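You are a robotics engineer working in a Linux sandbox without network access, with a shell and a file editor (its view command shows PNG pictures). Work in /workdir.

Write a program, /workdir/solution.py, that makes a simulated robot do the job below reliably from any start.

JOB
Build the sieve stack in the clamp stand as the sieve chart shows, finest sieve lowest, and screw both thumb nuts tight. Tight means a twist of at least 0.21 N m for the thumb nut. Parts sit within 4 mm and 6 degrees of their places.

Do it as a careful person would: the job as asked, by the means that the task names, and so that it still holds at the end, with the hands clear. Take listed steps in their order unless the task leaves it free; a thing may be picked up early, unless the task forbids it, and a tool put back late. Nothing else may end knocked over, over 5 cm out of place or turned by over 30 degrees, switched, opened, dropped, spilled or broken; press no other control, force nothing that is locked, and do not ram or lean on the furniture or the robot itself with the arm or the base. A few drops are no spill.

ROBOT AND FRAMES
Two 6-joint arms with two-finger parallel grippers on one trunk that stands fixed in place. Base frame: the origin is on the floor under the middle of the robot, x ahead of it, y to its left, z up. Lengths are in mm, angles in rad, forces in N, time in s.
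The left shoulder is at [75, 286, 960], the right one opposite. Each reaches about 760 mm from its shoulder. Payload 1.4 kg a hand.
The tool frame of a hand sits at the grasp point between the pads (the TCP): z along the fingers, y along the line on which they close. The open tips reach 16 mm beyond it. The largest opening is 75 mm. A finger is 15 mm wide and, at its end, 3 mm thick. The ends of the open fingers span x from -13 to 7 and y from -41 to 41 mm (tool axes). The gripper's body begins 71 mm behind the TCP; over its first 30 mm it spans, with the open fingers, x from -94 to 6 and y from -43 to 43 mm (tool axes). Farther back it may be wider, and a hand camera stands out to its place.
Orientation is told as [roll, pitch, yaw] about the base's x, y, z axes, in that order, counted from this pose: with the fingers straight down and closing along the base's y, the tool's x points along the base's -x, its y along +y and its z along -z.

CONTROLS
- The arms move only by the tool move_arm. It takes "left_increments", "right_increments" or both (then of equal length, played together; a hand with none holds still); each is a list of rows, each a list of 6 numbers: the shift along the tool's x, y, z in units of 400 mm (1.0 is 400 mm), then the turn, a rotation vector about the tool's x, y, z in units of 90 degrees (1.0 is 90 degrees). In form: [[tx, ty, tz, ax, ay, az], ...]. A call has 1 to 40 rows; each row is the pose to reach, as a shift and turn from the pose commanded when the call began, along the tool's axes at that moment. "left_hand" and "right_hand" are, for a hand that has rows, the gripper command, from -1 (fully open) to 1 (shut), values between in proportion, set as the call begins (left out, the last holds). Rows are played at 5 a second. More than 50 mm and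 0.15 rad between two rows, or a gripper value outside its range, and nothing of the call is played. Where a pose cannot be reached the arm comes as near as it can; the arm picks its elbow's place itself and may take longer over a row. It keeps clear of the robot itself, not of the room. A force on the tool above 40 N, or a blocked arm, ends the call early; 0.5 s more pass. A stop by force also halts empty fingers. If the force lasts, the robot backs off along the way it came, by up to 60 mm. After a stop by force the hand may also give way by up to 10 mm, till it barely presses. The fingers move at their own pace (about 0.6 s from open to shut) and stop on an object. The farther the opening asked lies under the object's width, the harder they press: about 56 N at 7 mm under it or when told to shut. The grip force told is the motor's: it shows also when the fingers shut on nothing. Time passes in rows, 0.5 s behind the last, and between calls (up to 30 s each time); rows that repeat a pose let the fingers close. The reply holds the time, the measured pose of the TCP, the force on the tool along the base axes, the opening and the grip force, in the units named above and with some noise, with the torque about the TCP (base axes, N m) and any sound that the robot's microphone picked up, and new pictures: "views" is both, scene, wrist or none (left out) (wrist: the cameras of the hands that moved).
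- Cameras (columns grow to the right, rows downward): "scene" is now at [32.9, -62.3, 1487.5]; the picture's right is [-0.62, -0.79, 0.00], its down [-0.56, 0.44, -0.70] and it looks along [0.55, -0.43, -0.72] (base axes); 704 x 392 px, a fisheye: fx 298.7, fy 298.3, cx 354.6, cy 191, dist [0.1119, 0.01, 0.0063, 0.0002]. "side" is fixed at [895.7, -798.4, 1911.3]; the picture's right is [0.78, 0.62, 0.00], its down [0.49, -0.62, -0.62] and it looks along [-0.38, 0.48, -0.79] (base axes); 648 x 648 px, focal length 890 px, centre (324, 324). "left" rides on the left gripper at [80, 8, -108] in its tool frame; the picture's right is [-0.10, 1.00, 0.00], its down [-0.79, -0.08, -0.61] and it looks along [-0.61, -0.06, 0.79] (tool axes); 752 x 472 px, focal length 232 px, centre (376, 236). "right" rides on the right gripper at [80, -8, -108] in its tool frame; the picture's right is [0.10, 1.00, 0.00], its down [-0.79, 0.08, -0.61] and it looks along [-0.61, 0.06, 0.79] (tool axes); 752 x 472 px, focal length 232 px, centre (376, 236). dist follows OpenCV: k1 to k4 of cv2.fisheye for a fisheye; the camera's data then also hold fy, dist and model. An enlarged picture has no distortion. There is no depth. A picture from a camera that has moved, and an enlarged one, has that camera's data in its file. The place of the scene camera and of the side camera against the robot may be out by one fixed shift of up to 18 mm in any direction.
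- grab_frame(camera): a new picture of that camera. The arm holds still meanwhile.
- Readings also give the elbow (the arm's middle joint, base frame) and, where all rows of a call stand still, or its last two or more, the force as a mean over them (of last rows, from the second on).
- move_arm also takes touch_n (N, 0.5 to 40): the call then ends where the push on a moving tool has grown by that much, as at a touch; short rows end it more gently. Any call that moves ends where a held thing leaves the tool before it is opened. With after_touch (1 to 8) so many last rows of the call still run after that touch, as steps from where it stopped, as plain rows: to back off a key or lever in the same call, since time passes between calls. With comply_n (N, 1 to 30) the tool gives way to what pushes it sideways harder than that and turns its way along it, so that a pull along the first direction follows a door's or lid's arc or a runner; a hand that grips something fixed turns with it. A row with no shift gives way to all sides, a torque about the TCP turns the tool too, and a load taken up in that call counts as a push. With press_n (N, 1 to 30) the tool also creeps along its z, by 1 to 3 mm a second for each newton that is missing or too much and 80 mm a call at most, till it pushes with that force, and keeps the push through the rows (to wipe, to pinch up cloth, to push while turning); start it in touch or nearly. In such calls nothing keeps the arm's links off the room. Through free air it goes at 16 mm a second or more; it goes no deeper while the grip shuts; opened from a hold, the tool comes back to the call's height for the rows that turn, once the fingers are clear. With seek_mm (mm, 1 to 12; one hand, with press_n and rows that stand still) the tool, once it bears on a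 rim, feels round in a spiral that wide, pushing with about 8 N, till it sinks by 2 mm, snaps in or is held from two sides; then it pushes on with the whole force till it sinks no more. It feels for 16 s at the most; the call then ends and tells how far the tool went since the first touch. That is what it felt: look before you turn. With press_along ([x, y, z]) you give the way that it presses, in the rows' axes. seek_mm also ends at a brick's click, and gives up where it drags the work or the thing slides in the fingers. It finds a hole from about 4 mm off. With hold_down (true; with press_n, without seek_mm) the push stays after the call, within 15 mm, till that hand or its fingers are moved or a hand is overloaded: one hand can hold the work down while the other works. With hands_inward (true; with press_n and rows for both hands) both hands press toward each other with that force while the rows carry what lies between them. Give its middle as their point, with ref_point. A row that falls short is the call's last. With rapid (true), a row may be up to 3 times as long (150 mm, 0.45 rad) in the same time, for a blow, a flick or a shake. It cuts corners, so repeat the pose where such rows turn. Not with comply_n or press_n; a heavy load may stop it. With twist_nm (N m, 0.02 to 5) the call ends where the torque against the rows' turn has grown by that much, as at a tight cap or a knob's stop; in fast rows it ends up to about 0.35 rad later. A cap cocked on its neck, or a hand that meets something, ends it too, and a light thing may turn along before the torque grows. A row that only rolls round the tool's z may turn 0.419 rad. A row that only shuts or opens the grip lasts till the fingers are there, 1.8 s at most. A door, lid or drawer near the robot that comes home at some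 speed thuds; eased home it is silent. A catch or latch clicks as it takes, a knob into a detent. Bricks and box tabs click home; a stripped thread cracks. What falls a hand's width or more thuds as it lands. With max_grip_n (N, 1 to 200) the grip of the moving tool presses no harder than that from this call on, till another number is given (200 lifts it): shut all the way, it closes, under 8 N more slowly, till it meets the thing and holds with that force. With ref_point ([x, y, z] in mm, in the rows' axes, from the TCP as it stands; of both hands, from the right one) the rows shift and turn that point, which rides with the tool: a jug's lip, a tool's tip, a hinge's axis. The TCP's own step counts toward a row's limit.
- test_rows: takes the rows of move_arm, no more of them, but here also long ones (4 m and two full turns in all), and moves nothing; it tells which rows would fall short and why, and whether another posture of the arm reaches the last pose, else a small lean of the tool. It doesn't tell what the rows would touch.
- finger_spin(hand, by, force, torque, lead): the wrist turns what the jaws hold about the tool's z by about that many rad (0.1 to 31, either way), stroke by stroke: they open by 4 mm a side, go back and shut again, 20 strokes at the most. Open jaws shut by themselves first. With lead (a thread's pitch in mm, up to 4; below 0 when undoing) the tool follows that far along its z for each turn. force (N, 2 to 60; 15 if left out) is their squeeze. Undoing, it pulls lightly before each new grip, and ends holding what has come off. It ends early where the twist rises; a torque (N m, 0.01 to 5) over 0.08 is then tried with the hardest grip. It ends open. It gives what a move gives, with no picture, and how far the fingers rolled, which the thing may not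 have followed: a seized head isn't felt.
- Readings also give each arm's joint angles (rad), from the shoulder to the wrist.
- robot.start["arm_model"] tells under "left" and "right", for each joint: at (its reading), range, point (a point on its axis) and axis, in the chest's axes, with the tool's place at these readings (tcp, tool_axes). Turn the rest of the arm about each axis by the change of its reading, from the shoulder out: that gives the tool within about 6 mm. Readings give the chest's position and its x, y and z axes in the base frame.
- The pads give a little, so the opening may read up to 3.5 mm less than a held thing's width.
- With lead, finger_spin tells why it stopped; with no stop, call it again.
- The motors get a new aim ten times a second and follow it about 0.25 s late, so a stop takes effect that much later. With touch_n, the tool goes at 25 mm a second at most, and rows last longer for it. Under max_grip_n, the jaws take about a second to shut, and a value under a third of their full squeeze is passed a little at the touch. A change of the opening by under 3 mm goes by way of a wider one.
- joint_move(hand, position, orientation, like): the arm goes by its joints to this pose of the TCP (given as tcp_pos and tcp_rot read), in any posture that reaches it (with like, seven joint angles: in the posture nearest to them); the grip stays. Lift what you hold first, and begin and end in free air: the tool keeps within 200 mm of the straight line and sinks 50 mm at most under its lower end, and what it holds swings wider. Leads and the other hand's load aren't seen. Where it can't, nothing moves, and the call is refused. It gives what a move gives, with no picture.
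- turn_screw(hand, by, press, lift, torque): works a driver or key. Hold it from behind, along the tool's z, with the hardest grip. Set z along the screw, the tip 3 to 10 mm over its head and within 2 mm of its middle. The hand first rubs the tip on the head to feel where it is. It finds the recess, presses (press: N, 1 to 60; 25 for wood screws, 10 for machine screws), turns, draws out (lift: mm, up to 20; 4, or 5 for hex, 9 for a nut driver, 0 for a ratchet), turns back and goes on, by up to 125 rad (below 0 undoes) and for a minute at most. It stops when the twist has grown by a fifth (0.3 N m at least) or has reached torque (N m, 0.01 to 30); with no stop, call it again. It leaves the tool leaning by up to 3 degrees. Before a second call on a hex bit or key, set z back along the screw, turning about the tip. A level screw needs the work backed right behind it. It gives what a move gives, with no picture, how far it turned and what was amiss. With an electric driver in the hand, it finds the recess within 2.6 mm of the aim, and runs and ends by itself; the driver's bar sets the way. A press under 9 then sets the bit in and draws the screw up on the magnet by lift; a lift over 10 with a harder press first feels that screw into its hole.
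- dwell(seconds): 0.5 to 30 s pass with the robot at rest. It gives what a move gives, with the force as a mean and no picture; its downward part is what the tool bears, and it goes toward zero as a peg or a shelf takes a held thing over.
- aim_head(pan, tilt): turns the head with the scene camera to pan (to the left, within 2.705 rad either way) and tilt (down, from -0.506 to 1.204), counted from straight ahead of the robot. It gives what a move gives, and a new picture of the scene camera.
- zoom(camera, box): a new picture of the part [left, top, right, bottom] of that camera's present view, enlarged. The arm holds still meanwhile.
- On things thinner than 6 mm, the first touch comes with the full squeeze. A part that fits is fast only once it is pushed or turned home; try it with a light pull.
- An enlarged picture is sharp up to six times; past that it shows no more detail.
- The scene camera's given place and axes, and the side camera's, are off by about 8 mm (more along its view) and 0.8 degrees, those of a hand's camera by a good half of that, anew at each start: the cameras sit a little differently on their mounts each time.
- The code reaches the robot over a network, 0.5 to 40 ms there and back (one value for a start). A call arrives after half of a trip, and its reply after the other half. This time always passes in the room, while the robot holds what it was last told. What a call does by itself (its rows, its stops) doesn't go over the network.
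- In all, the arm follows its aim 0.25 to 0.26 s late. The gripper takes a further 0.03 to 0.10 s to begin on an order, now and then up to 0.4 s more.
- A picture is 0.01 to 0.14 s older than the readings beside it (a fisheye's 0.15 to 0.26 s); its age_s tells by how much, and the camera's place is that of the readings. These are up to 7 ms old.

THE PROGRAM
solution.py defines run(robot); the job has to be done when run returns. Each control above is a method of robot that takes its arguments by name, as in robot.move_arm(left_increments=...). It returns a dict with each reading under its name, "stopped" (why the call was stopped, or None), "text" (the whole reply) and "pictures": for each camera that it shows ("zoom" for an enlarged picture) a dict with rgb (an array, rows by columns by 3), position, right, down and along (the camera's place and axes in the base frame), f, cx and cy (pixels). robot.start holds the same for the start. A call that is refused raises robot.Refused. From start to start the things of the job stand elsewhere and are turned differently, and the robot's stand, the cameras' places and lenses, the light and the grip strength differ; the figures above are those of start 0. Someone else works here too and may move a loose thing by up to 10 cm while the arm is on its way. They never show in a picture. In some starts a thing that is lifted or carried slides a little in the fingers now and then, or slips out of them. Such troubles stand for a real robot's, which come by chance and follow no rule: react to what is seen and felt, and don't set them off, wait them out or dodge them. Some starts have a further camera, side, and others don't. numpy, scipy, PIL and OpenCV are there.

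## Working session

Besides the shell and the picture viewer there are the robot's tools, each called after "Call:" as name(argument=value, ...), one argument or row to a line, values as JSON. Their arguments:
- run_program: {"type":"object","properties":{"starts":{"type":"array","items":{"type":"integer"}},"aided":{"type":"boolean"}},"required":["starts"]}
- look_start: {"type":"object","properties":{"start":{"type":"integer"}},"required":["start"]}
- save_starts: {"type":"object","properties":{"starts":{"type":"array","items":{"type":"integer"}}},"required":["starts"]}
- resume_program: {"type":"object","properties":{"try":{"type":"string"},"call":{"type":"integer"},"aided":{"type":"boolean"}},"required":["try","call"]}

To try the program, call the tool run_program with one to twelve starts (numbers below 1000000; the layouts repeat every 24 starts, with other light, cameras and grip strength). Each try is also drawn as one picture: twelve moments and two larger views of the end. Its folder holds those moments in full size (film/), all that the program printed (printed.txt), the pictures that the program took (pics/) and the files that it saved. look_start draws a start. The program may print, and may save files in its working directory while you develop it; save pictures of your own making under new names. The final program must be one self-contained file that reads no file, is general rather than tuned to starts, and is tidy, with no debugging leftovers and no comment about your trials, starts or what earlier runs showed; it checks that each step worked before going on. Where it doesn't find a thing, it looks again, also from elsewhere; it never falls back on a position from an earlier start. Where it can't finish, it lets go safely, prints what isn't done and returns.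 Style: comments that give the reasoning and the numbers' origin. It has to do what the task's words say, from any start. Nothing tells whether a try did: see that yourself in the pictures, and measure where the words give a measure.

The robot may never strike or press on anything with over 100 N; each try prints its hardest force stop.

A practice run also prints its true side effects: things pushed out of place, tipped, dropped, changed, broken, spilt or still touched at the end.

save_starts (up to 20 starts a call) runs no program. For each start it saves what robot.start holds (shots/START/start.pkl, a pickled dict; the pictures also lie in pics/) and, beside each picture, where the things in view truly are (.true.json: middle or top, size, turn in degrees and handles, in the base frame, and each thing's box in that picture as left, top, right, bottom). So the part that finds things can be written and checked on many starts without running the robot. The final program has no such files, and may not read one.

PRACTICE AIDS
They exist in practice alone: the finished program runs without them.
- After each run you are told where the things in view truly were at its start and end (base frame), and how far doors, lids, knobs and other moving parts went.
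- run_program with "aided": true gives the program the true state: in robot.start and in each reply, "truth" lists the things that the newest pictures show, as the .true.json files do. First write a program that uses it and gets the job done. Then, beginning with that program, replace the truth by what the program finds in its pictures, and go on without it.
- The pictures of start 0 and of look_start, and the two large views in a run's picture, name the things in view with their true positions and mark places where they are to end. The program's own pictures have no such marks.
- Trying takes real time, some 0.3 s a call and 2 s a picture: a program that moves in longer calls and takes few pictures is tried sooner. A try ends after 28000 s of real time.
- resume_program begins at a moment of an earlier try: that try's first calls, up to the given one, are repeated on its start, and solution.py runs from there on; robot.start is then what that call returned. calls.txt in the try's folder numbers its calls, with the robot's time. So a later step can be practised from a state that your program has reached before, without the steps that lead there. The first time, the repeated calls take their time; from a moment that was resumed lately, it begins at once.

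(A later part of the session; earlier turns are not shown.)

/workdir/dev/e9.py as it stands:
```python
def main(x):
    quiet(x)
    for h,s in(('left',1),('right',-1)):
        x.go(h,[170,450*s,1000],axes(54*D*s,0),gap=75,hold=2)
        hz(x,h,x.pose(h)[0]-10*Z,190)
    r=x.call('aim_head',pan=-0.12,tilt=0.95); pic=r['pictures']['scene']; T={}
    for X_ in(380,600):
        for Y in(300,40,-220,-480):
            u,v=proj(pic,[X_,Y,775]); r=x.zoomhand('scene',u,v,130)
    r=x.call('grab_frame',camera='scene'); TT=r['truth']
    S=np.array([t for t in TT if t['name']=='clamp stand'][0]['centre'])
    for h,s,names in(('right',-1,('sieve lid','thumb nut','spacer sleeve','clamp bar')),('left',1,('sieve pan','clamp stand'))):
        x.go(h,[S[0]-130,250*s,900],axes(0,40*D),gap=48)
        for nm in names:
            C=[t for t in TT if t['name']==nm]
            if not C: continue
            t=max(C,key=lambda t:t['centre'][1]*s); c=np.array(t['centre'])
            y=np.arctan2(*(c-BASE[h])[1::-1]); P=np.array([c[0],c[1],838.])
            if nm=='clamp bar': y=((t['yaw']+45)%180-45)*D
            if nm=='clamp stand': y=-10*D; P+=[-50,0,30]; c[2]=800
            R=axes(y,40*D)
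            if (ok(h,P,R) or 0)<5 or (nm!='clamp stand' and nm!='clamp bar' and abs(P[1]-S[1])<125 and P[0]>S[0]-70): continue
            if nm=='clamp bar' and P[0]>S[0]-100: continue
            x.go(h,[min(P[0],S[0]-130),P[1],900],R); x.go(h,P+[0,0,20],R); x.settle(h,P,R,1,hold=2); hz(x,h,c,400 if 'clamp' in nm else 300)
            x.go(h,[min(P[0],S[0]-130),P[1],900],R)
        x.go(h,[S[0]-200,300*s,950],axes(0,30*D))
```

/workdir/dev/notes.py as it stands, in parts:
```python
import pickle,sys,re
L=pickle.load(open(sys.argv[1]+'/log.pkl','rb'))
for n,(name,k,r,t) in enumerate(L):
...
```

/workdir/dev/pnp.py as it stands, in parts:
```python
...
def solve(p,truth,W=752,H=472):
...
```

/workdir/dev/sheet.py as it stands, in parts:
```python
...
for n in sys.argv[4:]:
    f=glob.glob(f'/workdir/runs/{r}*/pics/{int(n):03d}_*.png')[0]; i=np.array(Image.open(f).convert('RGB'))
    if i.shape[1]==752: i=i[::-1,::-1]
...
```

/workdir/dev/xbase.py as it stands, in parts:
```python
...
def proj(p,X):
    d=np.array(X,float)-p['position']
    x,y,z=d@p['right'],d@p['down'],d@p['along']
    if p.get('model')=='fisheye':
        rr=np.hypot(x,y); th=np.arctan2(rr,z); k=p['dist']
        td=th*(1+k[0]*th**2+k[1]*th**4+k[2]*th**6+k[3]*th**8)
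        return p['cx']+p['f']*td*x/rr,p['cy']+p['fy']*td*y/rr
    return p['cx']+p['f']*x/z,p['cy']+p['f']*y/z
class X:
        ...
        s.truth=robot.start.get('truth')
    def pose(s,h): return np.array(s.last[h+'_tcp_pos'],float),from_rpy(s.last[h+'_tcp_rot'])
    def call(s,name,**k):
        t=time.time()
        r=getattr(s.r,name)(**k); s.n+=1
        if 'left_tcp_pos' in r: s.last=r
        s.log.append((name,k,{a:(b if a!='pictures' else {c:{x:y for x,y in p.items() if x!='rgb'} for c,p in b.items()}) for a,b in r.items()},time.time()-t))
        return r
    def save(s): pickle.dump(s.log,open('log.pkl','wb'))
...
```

View /tmp/s.png

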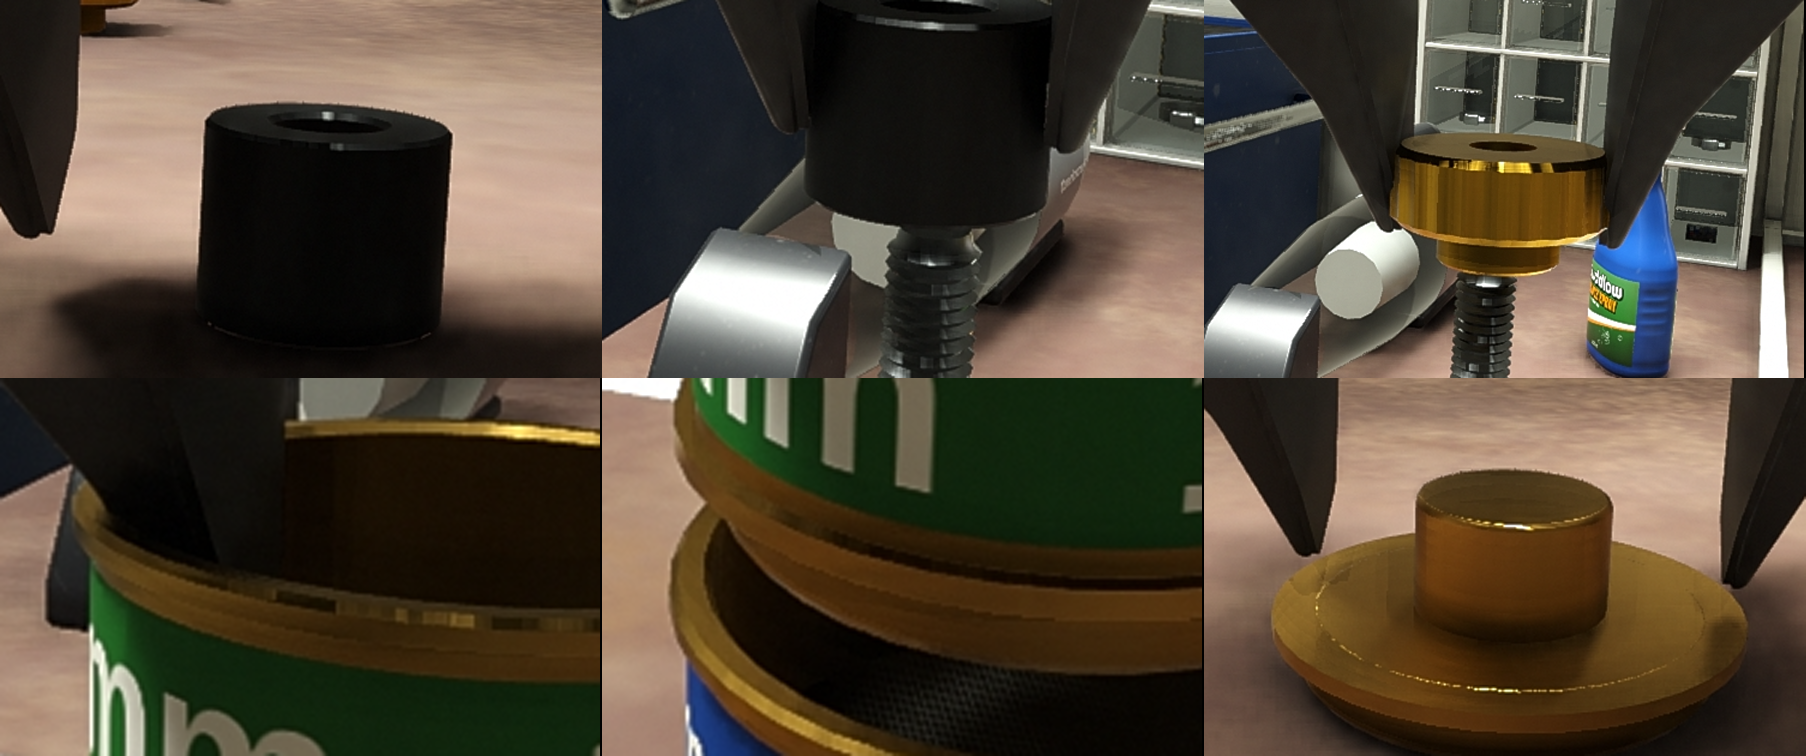

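```bash
mkdir -p /workdir/src; cd /workdir; cat > src/a_base.py <<'E'
"""Build the sieve stack in the clamp stand and tighten both thumb nuts.

The head camera finds the parts. Every grip and every fit is then guided by the
camera of the working hand, since the arm's readings are further off (some mm,
2 to 6 degrees) than the fits allow (1.5 to 2.5 mm). Lengths are in mm, angles
in rad, and a pose is a pair (position, axes as the columns of a matrix).
"""
import itertools

import cv2
import numpy as np
from scipy.optimize import linear_sum_assignment
from scipy.spatial import ConvexHull
from scipy.spatial.transform import Rotation

DEG = np.pi / 180
X, Y, Z = np.eye(3)
LEVEL = np.eye(3)
FINGERS_DOWN = np.diag([-1.0, 1.0, -1.0])


class Trouble(Exception):
    """A step did not work; the text says what was seen or felt."""


def turn(vector):
    return Rotation.from_rotvec(vector).as_matrix()


def turn_vector(axes):
    return Rotation.from_matrix(axes).as_rotvec()


def turn_onto(a, b):
    """The smallest rotation that takes the unit vector a onto b."""
    axis = np.cross(a, b)
    return turn(unit(axis) * np.arctan2(norm(axis), a @ b))


def norm(v):
    return np.linalg.norm(v, axis=-1)


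def unit(v):
    return v / (norm(v)[..., None] + 1e-12)


def flat(v):
    return v * (1, 1, 0)


def bearing(v):
    return np.arctan2(v[1], v[0])


def ahead(yaw):
    return np.array([np.cos(yaw), np.sin(yaw), 0.0])


def wrap(angle, period=2 * np.pi):
    return (angle + period / 2) % period - period / 2


def lean(axes):
    return np.arccos(np.clip(axes[2, 2], -1, 1))


def compose(a, b):
    """Pose b, given in the frame of pose a, in the frame that a is given in."""
    return a[0] + a[1] @ b[0], a[1] @ b[1]


def inverse(pose):
    return -pose[1].T @ pose[0], pose[1].T


def hand_axes(yaw, tilt):
    """Tool axes with the fingers leaning by tilt from straight down toward yaw."""
    return turn(Z * yaw) @ turn(-Y * tilt) @ FINGERS_DOWN


E
cat > src/b_shapes.py <<'E'
# ---------------------------------------------------------------------------
# Shapes: each body tells which edges it shows to an eye, and what it hides.
# ---------------------------------------------------------------------------

class Turned:
    """A body of revolution. The profile (r, z) runs up the outside and back
    down the inside; creases numbers the corners that show even face on."""

    def __init__(self, profile, creases=(), at=(0, 0, 0)):
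        self.start = np.array(profile, float)
        self.end = np.roll(self.start, -1, 0)
        self.normal = unit((self.end - self.start)[:, ::-1] * (1, -1))
        self.creases = creases
        self.at = np.array(at, float)

    def edges(self, eye, step):
        eye = eye - self.at
        reach, facing = norm(eye[:2]) + 1e-9, bearing(eye)
        for i, (r, z) in enumerate(self.start):
            before, after = self.normal[i - 1], self.normal[i]
            if r > 0:
                angle = np.arange(0, 2 * np.pi, step / r)
                view = np.c_[reach * np.cos(angle - facing) - r, np.full(len(angle), eye[2] - z)]
                fronts = (view @ before > 0).astype(int) + (view @ after > 0)
                convex = before[0] * after[1] > before[1] * after[0]
                angle = angle[(fronts == 1) & convex | (fronts == 2) & (i in self.creases)]
                out = np.c_[np.cos(angle), np.sin(angle), 0 * angle]
                yield self.at + r * out + z * Z, np.cross(Z, out)
            # A wall's outline runs where the view grazes it.
            length = norm(self.end[i] - self.start[i])
            if after[0] > 0.5 and length > 2:
                cosine = (r - after[1] / after[0] * (eye[2] - z)) / reach
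                for side in (-1, 1) if abs(cosine) < 1 else ():
                    out = ahead(facing + side * np.arccos(cosine))
                    along = after[0] * Z - after[1] * out
                    yield line_points(self.at + r * out + z * Z, along, length, step)

    def hides(self, points, eye):
        ray = unit(eye - points)[:, None]
        p = (points - self.at)[:, None]
        (r0, z0), (r1, z1) = self.start.T, self.end.T
        level = z0 == z1
        slope = (r1 - r0) / np.where(level, 1, z1 - z0)
        # Hits within 1.5 mm are the edge's own surface.
        near, far = 1.5, norm(eye - points)[:, None]
        with np.errstate(all="ignore"):
            t = (z0 - p[..., 2]) / ray[..., 2]
            r = norm(p[..., :2] + t[..., None] * ray[..., :2])
            hit = level & (t > near) & (t < far) & ((r - r0) * (r - r1) < 0)
            radius, growth = r0 + slope * (p[..., 2] - z0), slope * ray[..., 2]
            a = (ray[..., :2] ** 2).sum(-1) - growth ** 2
            b = (ray[..., :2] * p[..., :2]).sum(-1) - radius * growth
            root = np.sqrt(b * b - a * ((p[..., :2] ** 2).sum(-1) - radius ** 2))
            for t in ((root - b) / a, (-root - b) / a):
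                z = p[..., 2] + t * ray[..., 2]
                hit |= ~level & (t > near) & (t < far) & ((z - z0) * (z - z1) < 0)
        return hit.any(1)


class Hull:
    """A convex body that only hides things."""

    def __init__(self, corners):
        self.planes = ConvexHull(corners).equations

    def edges(self, eye, step):
        return ()

    def hides(self, points, eye):
        depth = points @ self.planes[:, :3].T + self.planes[:, 3]
        rate = unit(eye - points) @ self.planes[:, :3].T + 1e-12
        t = -depth / rate
        enter = np.where(rate < 0, t, 1.5).max(1)
        return np.where(rate > 0, t, 1e9).min(1) > enter + 0.1


class Block(Hull):
    """A box standing on z = 0, with upright bores given as (x, radius)."""

    def __init__(self, size, bores=()):
        self.half = np.array(size) / 2
        self.middle = self.half * Z
        self.bores = bores
        super().__init__([self.middle + self.half * s for s in itertools.product((-1, 1), repeat=3)])

    def edges(self, eye, step):
        eye = eye - self.middle
        for k, s, t in itertools.product(range(3), (-1, 1), (-1, 1)):
            i, j = (k + 1) % 3, (k + 2) % 3
            if s * eye[i] > self.half[i] or t * eye[j] > self.half[j]:
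                corner = self.middle + self.half * (s * LEVEL[i] + t * LEVEL[j] - LEVEL[k])
                yield line_points(corner, LEVEL[k], 2 * self.half[k], step)
        for x, r in self.bores if abs(eye[2]) > self.half[2] else ():
            angle = np.arange(0, 2 * np.pi, step / r / 2)
            out = np.c_[np.cos(angle), np.sin(angle), 0 * angle]
            yield self.middle + x * X + np.sign(eye[2]) * self.half * Z + r * out, np.cross(Z, out)


def line_points(start, along, length, step):
    n = max(1, round(length / step))
    return start + np.outer((np.arange(n) + 0.5) * length / n, along), np.tile(along, (n, 1))


class Shape:
    """Bodies that move as one; step is the spacing of the edge samples."""

    def __init__(self, bodies, step=1.5):
        self.bodies, self.step = bodies, step

    def hides(self, pose, points, eye):
        points, eye = (points - pose[0]) @ pose[1], (eye - pose[0]) @ pose[1]
        return np.any([body.hides(points, eye) for body in self.bodies], 0)

    def edges(self, pose, eye, others=()):
        """Points and tangents, in the shape's frame, of the edges that the eye
        sees past the shape itself and past others, a list of (shape, pose)."""
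        found = [e for body in self.bodies for e in body.edges((eye - pose[0]) @ pose[1], self.step)]
        points, tangents = (np.concatenate(part) for part in zip(*found))
        for shape, where in [(self, pose), *others]:
            seen = ~shape.hides(where, pose[0] + points @ pose[1].T, eye)
            points, tangents = points[seen], tangents[seen]
        return points, tangents


# The parts' sizes, as measured on the parts. Each frame sits under the middle
# of its part; the bar's and the stand's x runs through both holes or rods.
ROD_X, ROD_TOP, PLATE_TOP = 58.0, 246.0, 14.0
PITCH = 24.0  # a sieve is 30 high and its spigot sinks 6 into the one below


def sieve_body(z=0.0):
    return Turned([(0, 0), (24, 0), (25.2, 1.2), (25.2, 6), (28.2, 6), (29, 6.8), (29, 8.2), (28.2, 9),
                   (27.7, 9), (27.7, 27), (28.2, 27), (29, 27.8), (29, 29.2), (28.2, 30), (26, 30),
                   (26, 7), (0, 7)], creases=(8, 9, 14), at=z * Z)


def rod_body(x):
    return Turned([(0, PLATE_TOP), (4, PLATE_TOP), (4, 218), (3.7, 218), (3.7, 245), (2.7, ROD_TOP),
                   (0, ROD_TOP)], creases=(2,), at=x * X)


SIEVE = Shape([sieve_body()])
LID = Shape([Turned([(0, 0), (24, 0), (25.2, 1.2), (25.2, 6), (29, 6), (29, 8), (12, 8), (12, 21), (11, 22),
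                     (0, 22)], creases=(5, 6, 7))], 1.2)
BAR = Shape([Block((144, 24, 12), [(-ROD_X, 5.15), (ROD_X, 5.15)])], 2.0)
SLEEVE = Shape([Turned([(5, 0), (9.5, 0), (10, 0.5), (10, 15.5), (9.5, 16), (5, 16)], creases=(3, 5))], 0.6)
NUT = Shape([Turned([(4, 0), (7.5, 0), (8, 0.5), (8, 5), (13, 5), (14, 6), (14, 14), (13, 15), (4, 15)],
                    creases=(6, 8))], 0.7)
STAND = Shape([Block((150, 75, PLATE_TOP)), rod_body(-ROD_X), rod_body(ROD_X),
               Turned([(27, 14), (31.25, 14), (31.25, 18), (27, 18)], creases=(0, 1, 2, 3))], 2.5)


def fingers(gap):
    """Both fingers in the tool frame: wedges, 3 thick at the tip, 26 at the root."""
    outline = [(7, 16, 3), (-3, 16, 3), (-55, -45, 20), (-92, -55, 24), (-92, -65, 26), (7, -65, 26)]
    return Shape([Hull([(x, side * (gap / 2 + k * thick), z) for x, z, thick in outline for k in (0, 1)])
                  for side in (-1, 1)])


E
cat > src/c_vision.py <<'E'
# ---------------------------------------------------------------------------
# Seeing: lay a shape's edges onto the edges in a picture.
# ---------------------------------------------------------------------------

DIRECTIONS = 12  # edge directions that the coarse search tells apart


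class View:
    """A picture and its pinhole camera; axes holds right, down and along as columns."""

    def __init__(self, rgb, eye, axes, f, centre):
        self.rgb, self.eye, self.axes, self.f, self.centre = rgb, eye, axes, f, np.array(centre, float)
        self.smooth = cv2.GaussianBlur(rgb.astype(np.float32), (0, 0), 0.8)

    @classmethod
    def of(cls, picture, change=(np.zeros(3), LEVEL)):
        axes = np.c_[picture["right"], picture["down"], picture["along"]].astype(float)
        eye, axes = compose(change, (np.array(picture["position"], float), axes))
        return cls(np.asarray(picture["rgb"]), eye, axes, picture["f"], (picture["cx"], picture["cy"]))

    def pixels(self, points):
        local = (points - self.eye) @ self.axes
        return self.centre - 0.5 + self.f * local[..., :2] / np.maximum(local[..., 2:], 1.0)

    def shows(self, pixels, border=0):
        return ((pixels >= border) & (pixels <= np.array(self.rgb.shape[1::-1]) - 1 - border)).all(-1)

    def colours(self, pixels):
        grid = pixels.reshape(len(pixels), -1, 2).astype(np.float32)
        found = cv2.remap(self.smooth, grid, None, cv2.INTER_LINEAR, borderMode=cv2.BORDER_REPLICATE)
        return found.reshape(*pixels.shape[:-1], 3)

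    def outline(self, pose, points, tangents):
        """Where edge points appear, and the edges' normals there."""
        world = pose[0] + points @ pose[1].T
        pixels = self.pixels(world)
        along = unit(self.pixels(world + 0.1 * tangents @ pose[1].T) - pixels)
        return pixels, along[:, ::-1] * (1, -1)

    def edge_maps(self, scale):
        """For each direction, a shrunken map of how clearly an edge runs that way."""
        small = cv2.resize(self.smooth, None, fx=scale, fy=scale, interpolation=cv2.INTER_AREA)
        small = np.log(small + 20)  # so that edges in the shade count too
        gx, gy = (cv2.Sobel(small, cv2.CV_32F, i, 1 - i, scale=1 / 8) for i in (1, 0))
        xx, xy, yy = (gx * gx).sum(-1), (gx * gy).sum(-1), (gy * gy).sum(-1)
        slopes = [np.sqrt(np.abs(c * c * xx + 2 * c * s * xy + s * s * yy))
                  for c, s, _ in np.float32([ahead(k * np.pi / DIRECTIONS) for k in range(DIRECTIONS)])]
        maps = []
        for k, across in enumerate(slopes):
            clear = np.maximum(across - 1.5 * slopes[k - DIRECTIONS // 2], 0) / (across + 0.08)
            maps.append(cv2.GaussianBlur(clear, (0, 0), 0.7))
        return maps

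    def edge_peaks(self, pixels, normals, span):
        """Offsets and clearness (0 to 1) of all edges within span pixels along each normal."""
        offsets = np.arange(-span - 2, span + 3)
        line = pixels[:, None] + offsets[:, None] * normals[:, None]
        sideways = (normals[:, ::-1] * (1, -1))[:, None]
        profile = sum(self.colours(line + k * sideways) for k in (-1.5, 0, 1.5)) / 3
        slope = norm(profile[:, 2:] - profile[:, :-2]) / 2
        before, here, after = slope[:, :-2], slope[:, 1:-1], slope[:, 2:]
        peak = (here >= before) & (here > after)
        exact = offsets[2:-2] + peak * (after - before) / np.maximum(4 * here - 2 * before - 2 * after, 1e-6)
        contrast = (here / (profile[:, 2:-2].mean(-1) + 25)) ** 2
        return exact, peak * contrast / (contrast + 0.06 ** 2)


def slide_scores(maps, pixels, normals, span):
    """The mean edge clearness under an outline, for every shift of it up to span (x, y)."""
    height, width = maps[0].shape
    total = np.zeros((2 * span[1] + 1, 2 * span[0] + 1), np.float32)
    bins = np.round(bearing(normals.T) * DIRECTIONS / np.pi).astype(int) % DIRECTIONS
    for (u, v), k in zip((np.round(pixels).astype(int) - span).tolist(), bins.tolist()):
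        u0, v0, u1, v1 = max(u, 0), max(v, 0), min(u + total.shape[1], width), min(v + total.shape[0], height)
        if u0 < u1 and v0 < v1:
            total[v0 - v:v1 - v, u0 - u:u1 - u] += maps[k][v0:v1, u0:u1]
    return total / max(len(pixels), 1)


def peaks(scores, count, apart):
    """The best local maxima of a map, as (score, (x, y))."""
    v, u = np.nonzero(scores >= np.maximum(cv2.dilate(scores, np.ones((2 * apart + 1,) * 2)), 1e-3))
    return [(scores[v[i], u[i]], np.array([u[i], v[i]])) for i in np.argsort(-scores[v, u])[:count]]


class Fit:
    """A pose found in pictures. support is the share of the outline that lies on edges."""

    def __init__(self, pose, support):
        self.pose, self.support = pose, support


def refine(views, shape, pose, guess, spread, others=(), start=1.2):
    """Pull the outline onto the edges near it, from start mm away down to a pixel.
    spread (x, y, z, and turns about them) is how far the truth may lie from guess."""
    support = 0.0
    for stage, width in enumerate(start * np.array([1, 1, 0.7, 0.5, 0.35, 0.25, 0.15, 0.1])):
        if stage in (0, 3):
            outlines = [shape.edges(pose, view.eye, others) for view in views]
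            shown = [points[view.shows(view.pixels(pose[0] + points @ pose[1].T))]
                     for view, (points, _) in zip(views, outlines)]
            if sum(map(len, shown)) < 15:
                return Fit(pose, 0.0)
            pivot = np.concatenate(shown).mean(0)
        middle = pose[0] + pose[1] @ pivot
        prior = 1 / np.square(spread)
        matrix = np.diag(prior)
        pull = prior * np.r_[guess[0] + guess[1] @ pivot - middle, turn_vector(guess[1] @ pose[1].T)]
        matches = []
        for view, (points, tangents) in zip(views, outlines):
            pixels, normals = view.outline(pose, points, tangents)
            inside = view.shows(pixels, 4)
            if not inside.any():
                continue
            pixels, normals, world = pixels[inside], normals[inside], pose[0] + points[inside] @ pose[1].T
            sigma = max(width * view.f / norm(middle - view.eye), 0.9)
            offsets, clearness = view.edge_peaks(pixels, normals, int(2.5 * sigma) + 1)
            share = clearness * np.exp(-0.5 * (offsets / sigma) ** 2)
            matches.append(share.max(1))
            miss = (share * offsets).sum(1) / (share.sum(1) + 1e-9)
            # Neighbouring samples err together, so each counts as good to 2 px only.
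            weight = share.max(1) / max(2.0, sigma) ** 2
            moves = [*LEVEL, *(np.cross(axis, world - middle) for axis in LEVEL)]
            rates = np.stack([((view.pixels(world + 1e-3 * m) - pixels) * normals).sum(1) / 1e-3 for m in moves], 1)
            matrix += rates.T @ (rates * weight[:, None])
            pull += rates.T @ (miss * weight)
        step = np.linalg.solve(matrix, pull)
        axes = turn(step[3:]) @ pose[1]
        pose = middle + step[:3] - axes @ pivot, axes
        support = np.concatenate(matches).mean() if matches else 0.0
    return Fit(pose, support)


def locate(views, shape, guess, reach, tilt=2 * DEG, yaw=0.0, others=(), grain=0.8):
    """Find a shape that lies within reach mm, tilt and yaw of guess. The first view is
    searched in steps of grain mm; the best places are then refined in all views."""
    view = views[0]
    points, tangents = shape.edges(guess, view.eye, others)
    inside = view.shows(view.pixels(guess[0] + points @ guess[1].T))
    if inside.sum() < 15:
        return Fit(guess, 0.0)
    every = max(1, inside.sum() // 130)
    points, tangents = points[inside][::every], tangents[inside][::every]
    pivot = points.mean(0)
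    size = np.percentile(norm(points - pivot), 90)
    sight = guess[0] + guess[1] @ pivot - view.eye
    scale = min(1.0, norm(sight) / view.f / grain)
    maps = view.edge_maps(scale)
    span = np.full(2, int(reach * scale * view.f / (sight @ view.axes[:, 2])) + 1)

    def steps(limit, step):
        n = int(limit / step + 0.5)
        return np.arange(-n, n + 1) * step

    # The steps in depth and angle shift the outline's far points by 1.2 and 2 grains.
    found = []
    angle = 2 * grain / size
    for depth, *angles in itertools.product(steps(reach, 1.2 * grain * norm(sight) / size),
                                            steps(tilt, angle), steps(tilt, angle), steps(yaw, angle)):
        axes, ray = turn(angles) @ guess[1], sight + depth * unit(sight)
        pixels, normals = view.outline((view.eye + ray - axes @ pivot, axes), points, tangents)
        for score, at in peaks(slide_scores(maps, (pixels + 0.5) * scale - 0.5, normals, span), 2, 2):
            shift = view.axes[:, :2] @ (at - span) / scale / view.f * (ray @ view.axes[:, 2])
            found.append((score, view.eye + ray + shift, axes))
    found.sort(key=lambda f: -f[0])
    spread = np.r_[[reach / 2] * 3, tilt / 2, tilt / 2, yaw / 2] + 1e-4
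    tried, fits = [], []
    for score, middle, axes in found:
        if len(fits) == 4 or score < 0.75 * found[0][0]:
            break
        if all(norm(middle - other) > 3 * grain for other in tried):
            tried.append(middle)
            fits.append(refine(views, shape, (middle - axes @ pivot, axes), guess, spread, others, 1.3 * grain))
    return max(fits, key=lambda fit: fit.support, default=Fit(guess, 0.0))


E
cat > dev/v.py <<'E'
import sys,glob,json,pickle,time,os
from PIL import Image
for _f in sorted(glob.glob('/workdir/src/*.py')): exec(compile(open(_f).read(),_f,'exec'))
np.set_printoptions(precision=2,suppress=True,linewidth=170)
def pf(r,n): return glob.glob(f'/workdir/runs/{r}*/pics/{n:03d}_*.png')[0] if '_' not in r else glob.glob(f'/workdir/runs/{r}/pics/{n:03d}_*.png')[0]
def lp(f):
    p=json.load(open(f[:-4]+'.json')); p['rgb']=np.array(Image.open(f).convert('RGB')); return p
def reading(r,h): return np.array(r[h+'_tcp_pos'],float),Rotation.from_euler('xyz',r[h+'_tcp_rot']).as_matrix()@FINGERS_DOWN
def handpics(run):
    d=glob.glob(f'/workdir/runs/{run}*')[0] if '_' not in run else '/workdir/runs/'+run
    L=pickle.load(open(d+'/log.pkl','rb')); F=[(f,json.load(open(f[:-4]+'.json'))) for f in sorted(glob.glob(d+'/pics/*.png'))]; last=None
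    for n,k,r,t in L:
        if 'left_tcp_pos' in r: last=r
        if n in('zoom','grab_frame') and k['camera'] in('left','right'):
            m=list(r['pictures'].values())[0]
            f=[f for f,j in F if np.allclose(j['position'],m['position'],atol=.06) and abs(j['f']-m['f'])<.1 and abs(j['cx']-m['cx'])<.1]
            if f and last: yield f[0],k['camera'],last,r.get('truth')
def draw(view,items,im=None,s=1):
    im=cv2.resize(view.rgb.astype(np.uint8),None,fx=s,fy=s,interpolation=cv2.INTER_CUBIC) if im is None else im
    for shape,pose,others,col in items:
        P,T=shape.edges(pose,view.eye,others); px,_=view.outline(pose,P,T)
        for u,v in (px[view.shows(px)]+.5)*s-.5: cv2.circle(im,(int(round(u)),int(round(v))),1,col,-1)
    return im
def tile(ims,out='/tmp/s.png',nc=3):
    w=max(i.shape[1] for i in ims);h=max(i.shape[0] for i in ims);nc=min(nc,len(ims));nr=(len(ims)+nc-1)//nc
    W=np.zeros((h*nr,w*nc,3),np.uint8)
    for k,i in enumerate(ims): W[h*(k//nc):h*(k//nc)+i.shape[0],w*(k%nc):w*(k%nc)+i.shape[1]]=i if i.ndim==3 else i[...,None]
    Image.fromarray(W).save(out)
def around(view,im,P,w,h,s=1,flip=True):
    u,v=((view.pixels(P)+.5)*s).astype(int); u=int(np.clip(u,w//2,im.shape[1]-w//2)); v=int(np.clip(v,h//2,im.shape[0]-h//2))
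    c=im[max(v-h//2,0):v+h//2,max(u-w//2,0):u+w//2]; return np.ascontiguousarray(c[::-1,::-1] if flip else c)
def tpose(t): return np.array([*t['centre'][:2],t['centre'][2]-t['size'][2]/2],float),turn(Z*t['yaw']*DEG)
E
cat > /tmp/t1.py <<'E'
exec(open('/workdir/dev/v.py').read())
ims=[]
for f,h,r,T in handpics('011'):
    if 'zoom' not in f: continue
    v=View.of(lp(f)); tcp=reading(r,h); n=f.split('/')[-1][:3]
    t=min([t for t in T if 'sieve' in t['name'] and 'chart' not in t['name'] or 'bar'==t['name'][-3:]],key=lambda t:norm(t['centre']-tcp[0]))
    sh={'sieve lid':LID,'clamp bar':BAR}.get(t['name'],SIEVE); g=tpose(t); oth=[(fingers(r[h+'_finger_gap']),tcp)]
    t0=time.time(); fit=locate([v],sh,g,15,4*DEG,5*DEG*(sh is BAR),others=oth)
    print(n,t['name'],fit.pose[0]-g[0],fit.pose[1][:2,2]/DEG,t['tilt'],round(fit.support,2),round(time.time()-t0,2))
    if int(n) in(12,47,162,199,241,270): ims.append(around(v,draw(v,[(sh,fit.pose,oth,(0,255,255))],s=2),fit.pose[0]+14*Z,660,520,2))
tile(ims)
E
python3 /tmp/t1.py
```

```text
009 sieve pan [-0.33 -0.66  2.3 ] [ 0.32 -0.81] 0 0.6 0.21
012 sieve pan [ 0.88 -0.89  2.18] [-0.37 -0.97] 0 0.56 0.11
026 sieve pan [-0.93  0.1   0.62] [0.54 0.54] 2 0.58 0.2
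036 sieve pan [-1.38  0.84  1.89] [-0.43 -0.28] 0 0.57 0.16
043 test sieve [-0.15 -0.31  2.71] [ 0.13 -0.96] 0 0.6 0.14
047 test sieve [-0.34 -0.38  2.01] [-0.28 -1.19] 0 0.59 0.11
060 test sieve [ 1.09 -0.16  0.15] [-0.51  3.16] 3 0.49 0.2
071 test sieve [-0.08 -0.89  2.22] [-0.19 -0.21] 0 0.54 0.18
078 test sieve [-1.13 -1.51 -1.19] [0.74 0.28] 0 0.64 0.15
081 test sieve [-0.6  -2.62 -0.99] [-0.07  0.44] 0 0.58 0.17
095 test sieve [ 0.07 -1.41 -0.18] [-0.48 -0.01] 0 0.63 0.18
106 test sieve [-0.66  0.71  1.36] [ 0.38 -0.22] 0 0.6 0.15
113 test sieve [-2.01  1.9   4.7 ] [ 0.33 -1.29] 0 0.6 0.18
117 test sieve [-0.11 -0.04  3.73] [-0.32 -1.38] 0 0.58 0.1
130 test sieve [ 0.61 -1.34  0.23] [-0.31  2.61] 3 0.61 0.19
139 test sieve [-1.63  0.31  2.07] [-0.35 -0.26] 0 0.61 0.18
146 test sieve [-0.35 -1.67  0.86] [-0.03 -0.55] 0 0.62 0.15
149 test sieve [ 0.3  -0.97  0.31] [-0.52 -0.85] 0 0.57 0.1
162 test sieve [ 0.14 -2.27  0.09] [0.2 0.3] 1 0.58 0.18
169 test sieve [-0.37 -0.55  1.17] [ 0.45 -0.3 ] 0 0.58 0.18
176 test sieve [-1.12 -2.14 -1.16] [0.64 0.39] 0 0.65 0.18
179 test sieve [-0.48 -1.03 -0.72] [-0.63  0.23] 0 0.52 0.1
192 test sieve [-0.16 -1.91  0.3 ] [0.46 0.64] 1 0.59 0.22
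199 test sieve [-1.08 -2.4   0.65] [ 0.61 -0.18] 0 0.6 0.21
206 test sieve [0.54 0.28 3.88] [ 0.7  -0.75] 0 0.65 0.16
209 test sieve [-0.33  0.83  3.71] [ 0.15 -1.22] 0 0.55 0.1
221 test sieve [ 0.13 -3.62  0.78] [-0.82  2.7 ] 3 0.59 0.18
231 test sieve [-0.8  -2.6   1.04] [-0.41 -0.23] 0 0.61 0.17
238 sieve lid [-1.07 -2.36  0.86] [0.51 0.75] 0 0.75 0.1
241 sieve lid [-0.59 -1.65  0.94] [0.61 0.83] 0 0.57 0.09
253 sieve lid [ 0.17 -3.11  1.  ] [-4.47  0.1 ] 2 0.4 0.09
260 sieve lid [-1.18 -2.3   0.72] [ 0.45 -0.09] 0 0.63 0.08
267 clamp bar [ 1.48 -1.09 -1.93] [ 0.1  -0.85] 0 0.78 4.54
270 clamp bar [ 1.62 -1.14 -1.12] [-0.5  -0.55] 0 0.66 5.19
282 clamp bar [ 1.36 -3.33  0.65] [1.06 0.63] 1 0.66 5.62
292 clamp bar [ 1.75 -1.42 -1.8 ] [-0.68  0.11] 0 0.68 4.37
```

View /tmp/s.png

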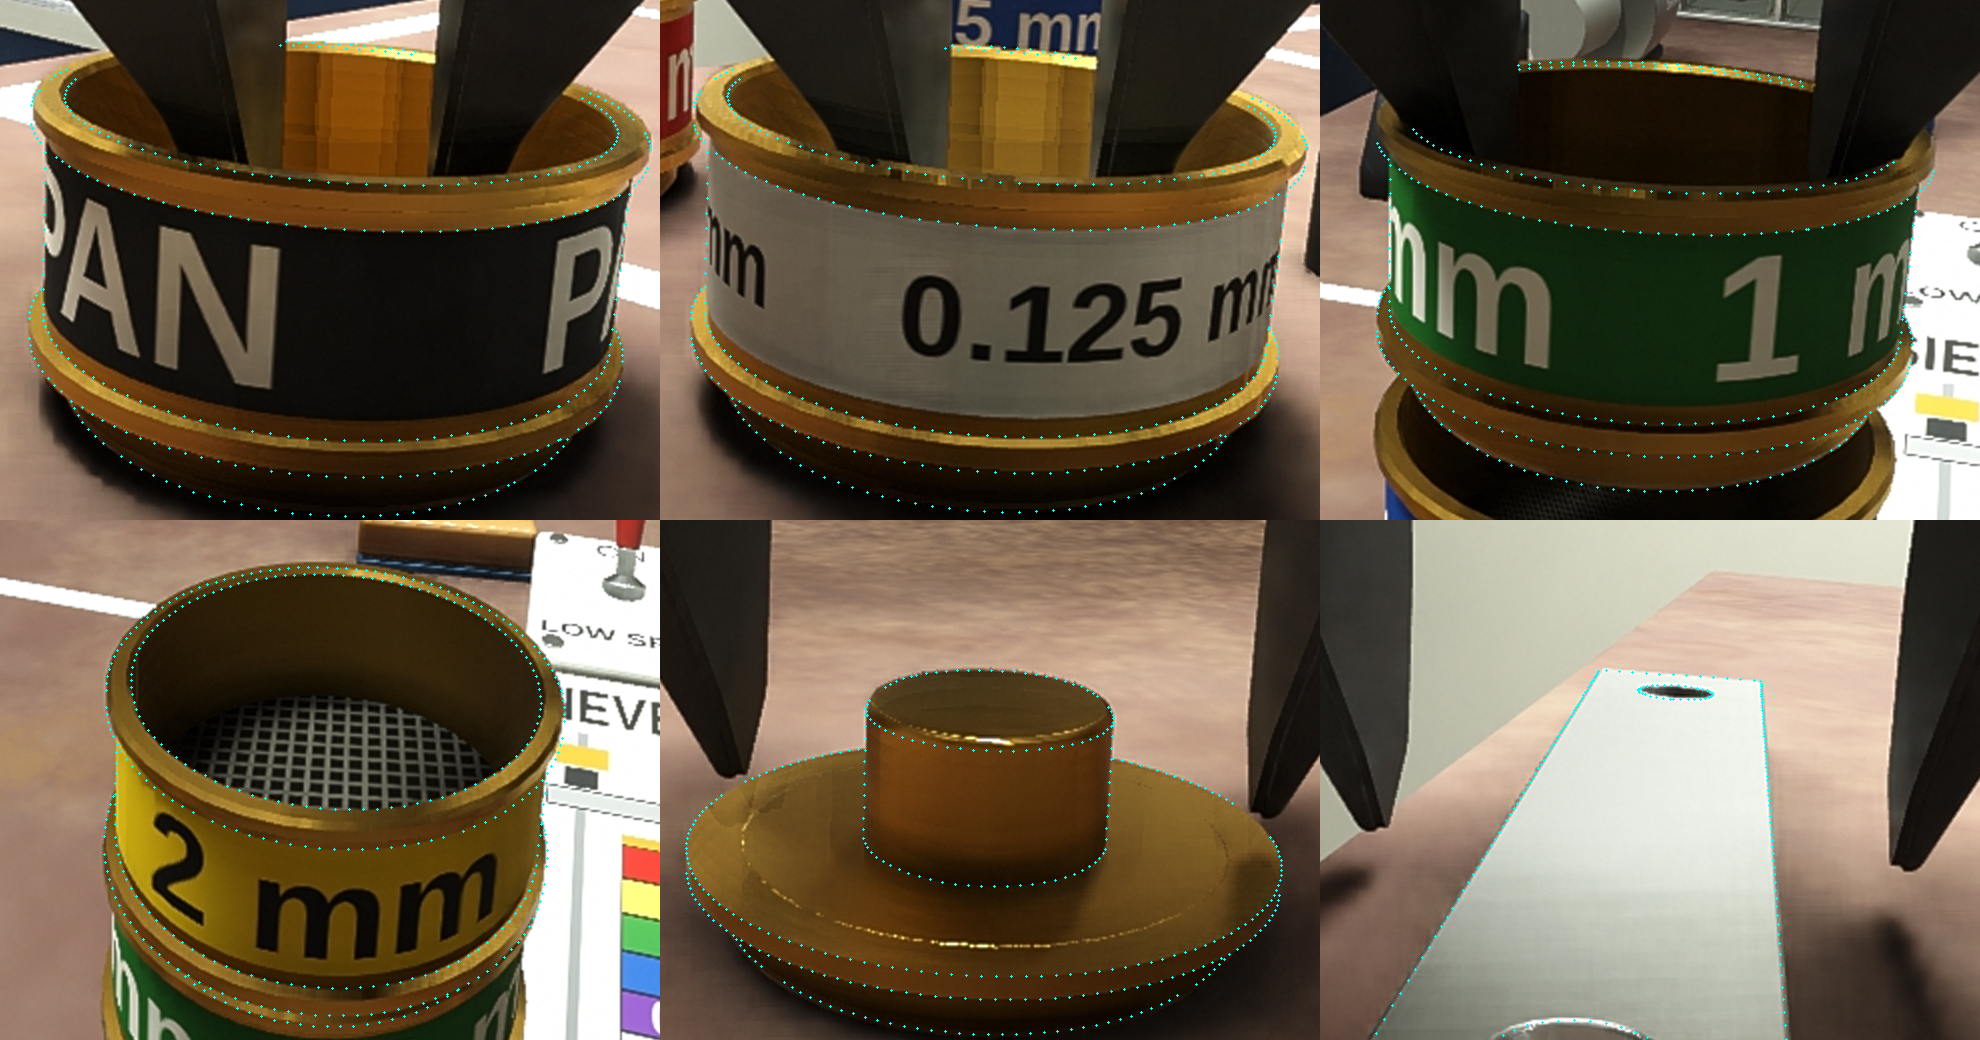

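```bash
cd /workdir
cat > dev/prof.py <<'E'
exec(open('/workdir/dev/v.py').read())
def optimise(make,p0,data,steps=(.5,.25,.12)):
    p=dict(p0)
    def score(p,re=False):
        sh=make(**p); s=0
        for d in data:
            v,pose,oth=d
            if re: d[1]=pose=refine([v],sh,pose,pose,np.r_[5,5,5,.05,.05,.05 if sh.step>1.9 else 1e-4],oth,.6).pose
            P,T=sh.edges(pose,v.eye,oth); px,n=v.outline(pose,P,T); k=v.shows(px,4); o,c=v.edge_peaks(px[k],n[k],5)
            s+=(c*np.exp(-.5*(o/1.2)**2)).max(1).mean()
        return s/len(data)
    for st in steps:
        for rep in range(2):
            best=score(p,True)
            for k in p:
                for sg in(1,-1):
                    while True:
                        q=dict(p); q[k]+=sg*st; s=score(q)
                        if s>best+1e-4: best,p=s,q
                        else: break
        print(round(best,3),{k:round(x,2) for k,x in p.items()},flush=True)
    return p
E
cat > /tmp/t2.py <<'E'
exec(open('/workdir/dev/prof.py').read())
def make(s0,s1,sz,c,cz,bh,rw,b0,b1,ri,c2):
    return Shape([Turned([(0,0),(s0,0),(s1,sz),(s1,6),(29-c2,6),(29,6+cz),(29,6+bh-cz),(29-c,6+bh),(rw,6+bh),(rw,b0),(rw,b1),(rw,30-bh),(29-c2,30-bh),(29,30-bh+cz),(29,30-cz),(29-c,30),(ri,30),(ri,7),(0,7)],creases=(9,10,16))])
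p=dict(s0=23.7,s1=25.2,sz=2.5,c=1,cz=1,bh=3,rw=27.4,b0=10.5,b1=26.3,ri=26,c2=1)
data=[]
for f,h,r,T in handpics('011'):
    n=int(f.split('/')[-1][:3])
    if n not in(9,12,26,47,60,81,95,117,130,149,162,209,221): continue
    v=View.of(lp(f)); tcp=reading(r,h)
    t=min([t for t in T if 'sieve' in t['name']],key=lambda t:norm(t['centre']-tcp[0])); oth=[(fingers(r[h+'_finger_gap']),tcp)]
    data.append([v,locate([v],make(**p),tpose(t),8,4*DEG,others=oth).pose,oth])
p=optimise(make,p,data)
tile([around(v,draw(v,[(make(**p),pose,oth,(0,255,255))],s=3),pose[0]+14*Z+15*Y,640,640,3) for v,pose,oth in (data[1],data[5],data[10])])
E
time python3 /tmp/t2.py
```

```text
0.746 {'s0': 23.7, 's1': 26.2, 'sz': 3.0, 'c': 1.5, 'cz': 2.5, 'bh': 3.5, 'rw': 27.4, 'b0': 10.5, 'b1': 26.3, 'ri': 26, 'c2': 1.5}
0.783 {'s0': 23.7, 's1': 26.2, 'sz': 3.0, 'c': 1.5, 'cz': 2.5, 'bh': 3.5, 'rw': 27.4, 'b0': 10.5, 'b1': 26.3, 'ri': 25.75, 'c2': 1.25}
0.796 {'s0': 23.58, 's1': 26.2, 'sz': 3.0, 'c': 1.5, 'cz': 2.62, 'bh': 3.5, 'rw': 27.4, 'b0': 10.5, 'b1': 26.3, 'ri': 25.87, 'c2': 1.13}
real	0m9.418s
user	0m9.439s
sys	0m0.112s
```

View /tmp/s.png

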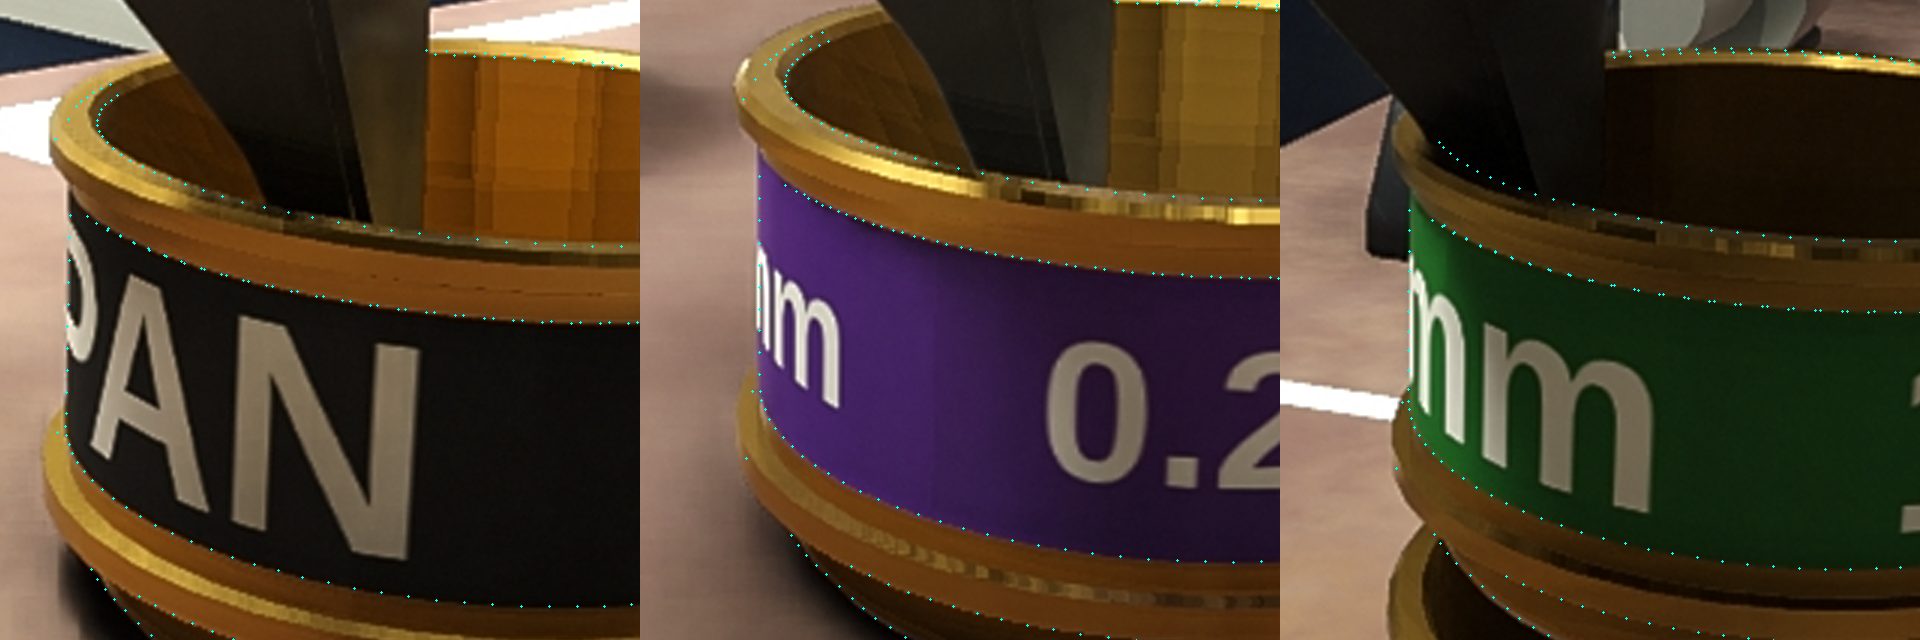

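```bash
cd /workdir; sed -i 's/q=dict(p); q\[k\]+=sg\*st; s=score(q)/q=dict(p); q[k]+=sg*st; s=score(q) if abs(q[k]-p0[k])<=lim.get(k,3) else 0/; s/steps=(.5,.25,.12))/steps=(.5,.25,.12),lim={})/' dev/prof.py
cat > /tmp/t2.py <<'E'
exec(open('/workdir/dev/prof.py').read())
def get(run,ns,key,sh,reach=8):
    data=[]
    for f,h,r,T in handpics(run):
        n=int(f.split('/')[-1][:3])
        if n not in ns: continue
        v=View.of(lp(f)); tcp=reading(r,h)
        t=min([t for t in T if key in t['name']],key=lambda t:norm(t['centre']-tcp[0])); oth=[(fingers(r[h+'_finger_gap']),tcp)]
        fit=locate([v],sh,tpose(t),reach,4*DEG,others=oth,grain=.4 if sh.step<1 else .8); print(n,fit.pose[0]-tpose(t)[0],round(fit.support,2),end='; ')
        data.append([v,fit.pose,oth])
    print(); return data
def make(s0,s1,sz,c,u0,u1,l0,l1,rw,b0,b1,ri,ci):
    return Shape([Turned([(0,0),(s0,0),(s1,sz),(s1,6),(28,6),(29,l0),(29,l1),(rw,l1+1.3),(rw,b0),(rw,b1),(29,u0),(29,u1),(29-c,30),(ri+ci,30),(ri,30-ci),(ri,7),(0,7)],creases=(8,9,14))])
p=dict(s0=23.7,s1=25.6,sz=2.5,c=1,u0=27.8,u1=29,l0=7,l1=8.2,rw=27.4,b0=10.5,b1=26.3,ri=26,ci=.6)
data=get('011',(9,12,26,47,60,81,95,117,130,149,162,209,221),'sieve',make(**p))
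p=optimise(make,p,data,lim=dict(u0=.5,u1=.5,l0=.5,l1=.5,ci=.5,c=.7))
ims=[around(v,draw(v,[(make(**p),pose,oth,(0,255,255))],s=3),pose[0]+14*Z+15*Y,640,600,3) for v,pose,oth in (data[5],data[10])]
def lid(s0,s1,sz,l0,l1,top,rk,ck): return Shape([Turned([(0,0),(s0,0),(s1,sz),(s1,6),(28.5,6),(29,l0),(29,l1),(28.5,top),(rk,top),(rk,22-ck),(rk-ck,22),(0,22)],creases=(6,8,9))],1.2)
p=dict(s0=23.7,s1=25.6,sz=2.5,l0=6.3,l1=7.8,top=8.2,rk=12,ck=1)
data=get('011',(238,241,253),'lid',lid(**p)); p=optimise(lid,p,data,lim=dict(l0=.29,l1=.3,top=.3,ck=.7,s0=.5,s1=.5,sz=.5))
ims+=[around(v,draw(v,[(lid(**p),pose,oth,(0,255,255))],s=2),pose[0]+10*Z,640,600,2) for v,pose,oth in data[2:]]
def nut(rc,hc,c,rh,R): return Shape([Turned([(rh,0),(rc-.5,0),(rc,.5),(rc,hc),(R-c,hc),(R,hc+c),(R,15-c),(R-c,15),(rh,15)],creases=(6,8))],.7)
p=dict(rc=8,hc=5,c=1,rh=4,R=14)
data=get('009',(42,49),'nut',nut(**p)); p=optimise(nut,p,data,lim=dict(c=.7,R=0))
ims+=[around(v,draw(v,[(nut(**p),pose,oth,(0,255,255))],s=3),pose[0]+7*Z,640,500,3) for v,pose,oth in data[:1]]
data=get('013',(348,351,362,375),'sleeve',SLEEVE)
ims+=[around(v,draw(v,[(SLEEVE,pose,oth,(0,255,255))],s=3),pose[0]+7*Z,640,500,3) for v,pose,oth in data[1:3]]
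tile(ims)
E
time python3 /tmp/t2.py
```

```text
9 [-0.95 -1.28  2.95] 0.6; 12 [ 0.01 -1.52  2.55] 0.65; 26 [-2.1  -0.13  0.9 ] 0.66; 47 [-1.23 -1.25  2.26] 0.61; 60 [-1.53 -0.14  1.16] 0.64; 81 [-1.89 -2.46 -0.47] 0.63; 95 [-1.05 -1.63  0.05] 0.68; 117 [-0.84 -0.75  3.93] 0.68; 130 [-0.53 -1.57  0.69] 0.7; 149 [-0.63 -1.52  0.51] 0.65; 162 [-1.07 -2.49  0.63] 0.71; 209 [-1.12 -0.26  4.21] 0.65; 221 [-0.97 -3.8   1.25] 0.68; 
0.76 {'s0': 23.7, 's1': 26.1, 'sz': 2.5, 'c': 0.5, 'u0': 28.3, 'u1': 29, 'l0': 7, 'l1': 7.7, 'rw': 27.4, 'b0': 10.5, 'b1': 26.3, 'ri': 26.5, 'ci': 0.6}
0.765 {'s0': 23.7, 's1': 25.85, 'sz': 2.25, 'c': 0.5, 'u0': 28.3, 'u1': 29, 'l0': 6.75, 'l1': 7.95, 'rw': 27.4, 'b0': 10.5, 'b1': 26.3, 'ri': 26.5, 'ci': 0.6}
0.779 {'s0': 23.7, 's1': 25.85, 'sz': 2.25, 'c': 0.38, 'u0': 28.3, 'u1': 29, 'l0': 6.63, 'l1': 7.83, 'rw': 27.4, 'b0': 10.38, 'b1': 26.3, 'ri': 26.62, 'ci': 0.72}
238 [-1.08 -2.36  0.9 ] 0.64; 241 [-0.56 -1.67  0.88] 0.38; 253 [-0.79 -3.34  1.37] 0.47; 
0.629 {'s0': 24.2, 's1': 26.1, 'sz': 2.5, 'l0': 6.3, 'l1': 7.8, 'top': 8.2, 'rk': 12, 'ck': 0.5}
0.654 {'s0': 24.2, 's1': 26.1, 'sz': 2.5, 'l0': 6.3, 'l1': 8.05, 'top': 8.2, 'rk': 12, 'ck': 0.5}
0.675 {'s0': 24.2, 's1': 26.1, 'sz': 2.5, 'l0': 6.18, 'l1': 8.05, 'top': 8.08, 'rk': 11.88, 'ck': 0.38}
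42 [ 0.19 -2.53  0.5 ] 0.73; 49 [-0.26 -2.37 -1.44] 0.75; 
0.819 {'rc': 8, 'hc': 5, 'c': 1, 'rh': 4, 'R': 14}
0.834 {'rc': 8, 'hc': 5, 'c': 1, 'rh': 4.25, 'R': 14}
0.828 {'rc': 8.0, 'hc': 5, 'c': 1, 'rh': 4.25, 'R': 14}
348 [-1.26 -3.99 -0.82] 0.84; 351 [ 0.11 -1.8  -0.95] 0.81; 362 [-0.06 -2.26  0.63] 0.69; 375 [-1.27 -1.79  1.2 ] 0.63; 
real	0m11.130s
user	0m11.160s
sys	0m0.108s
```

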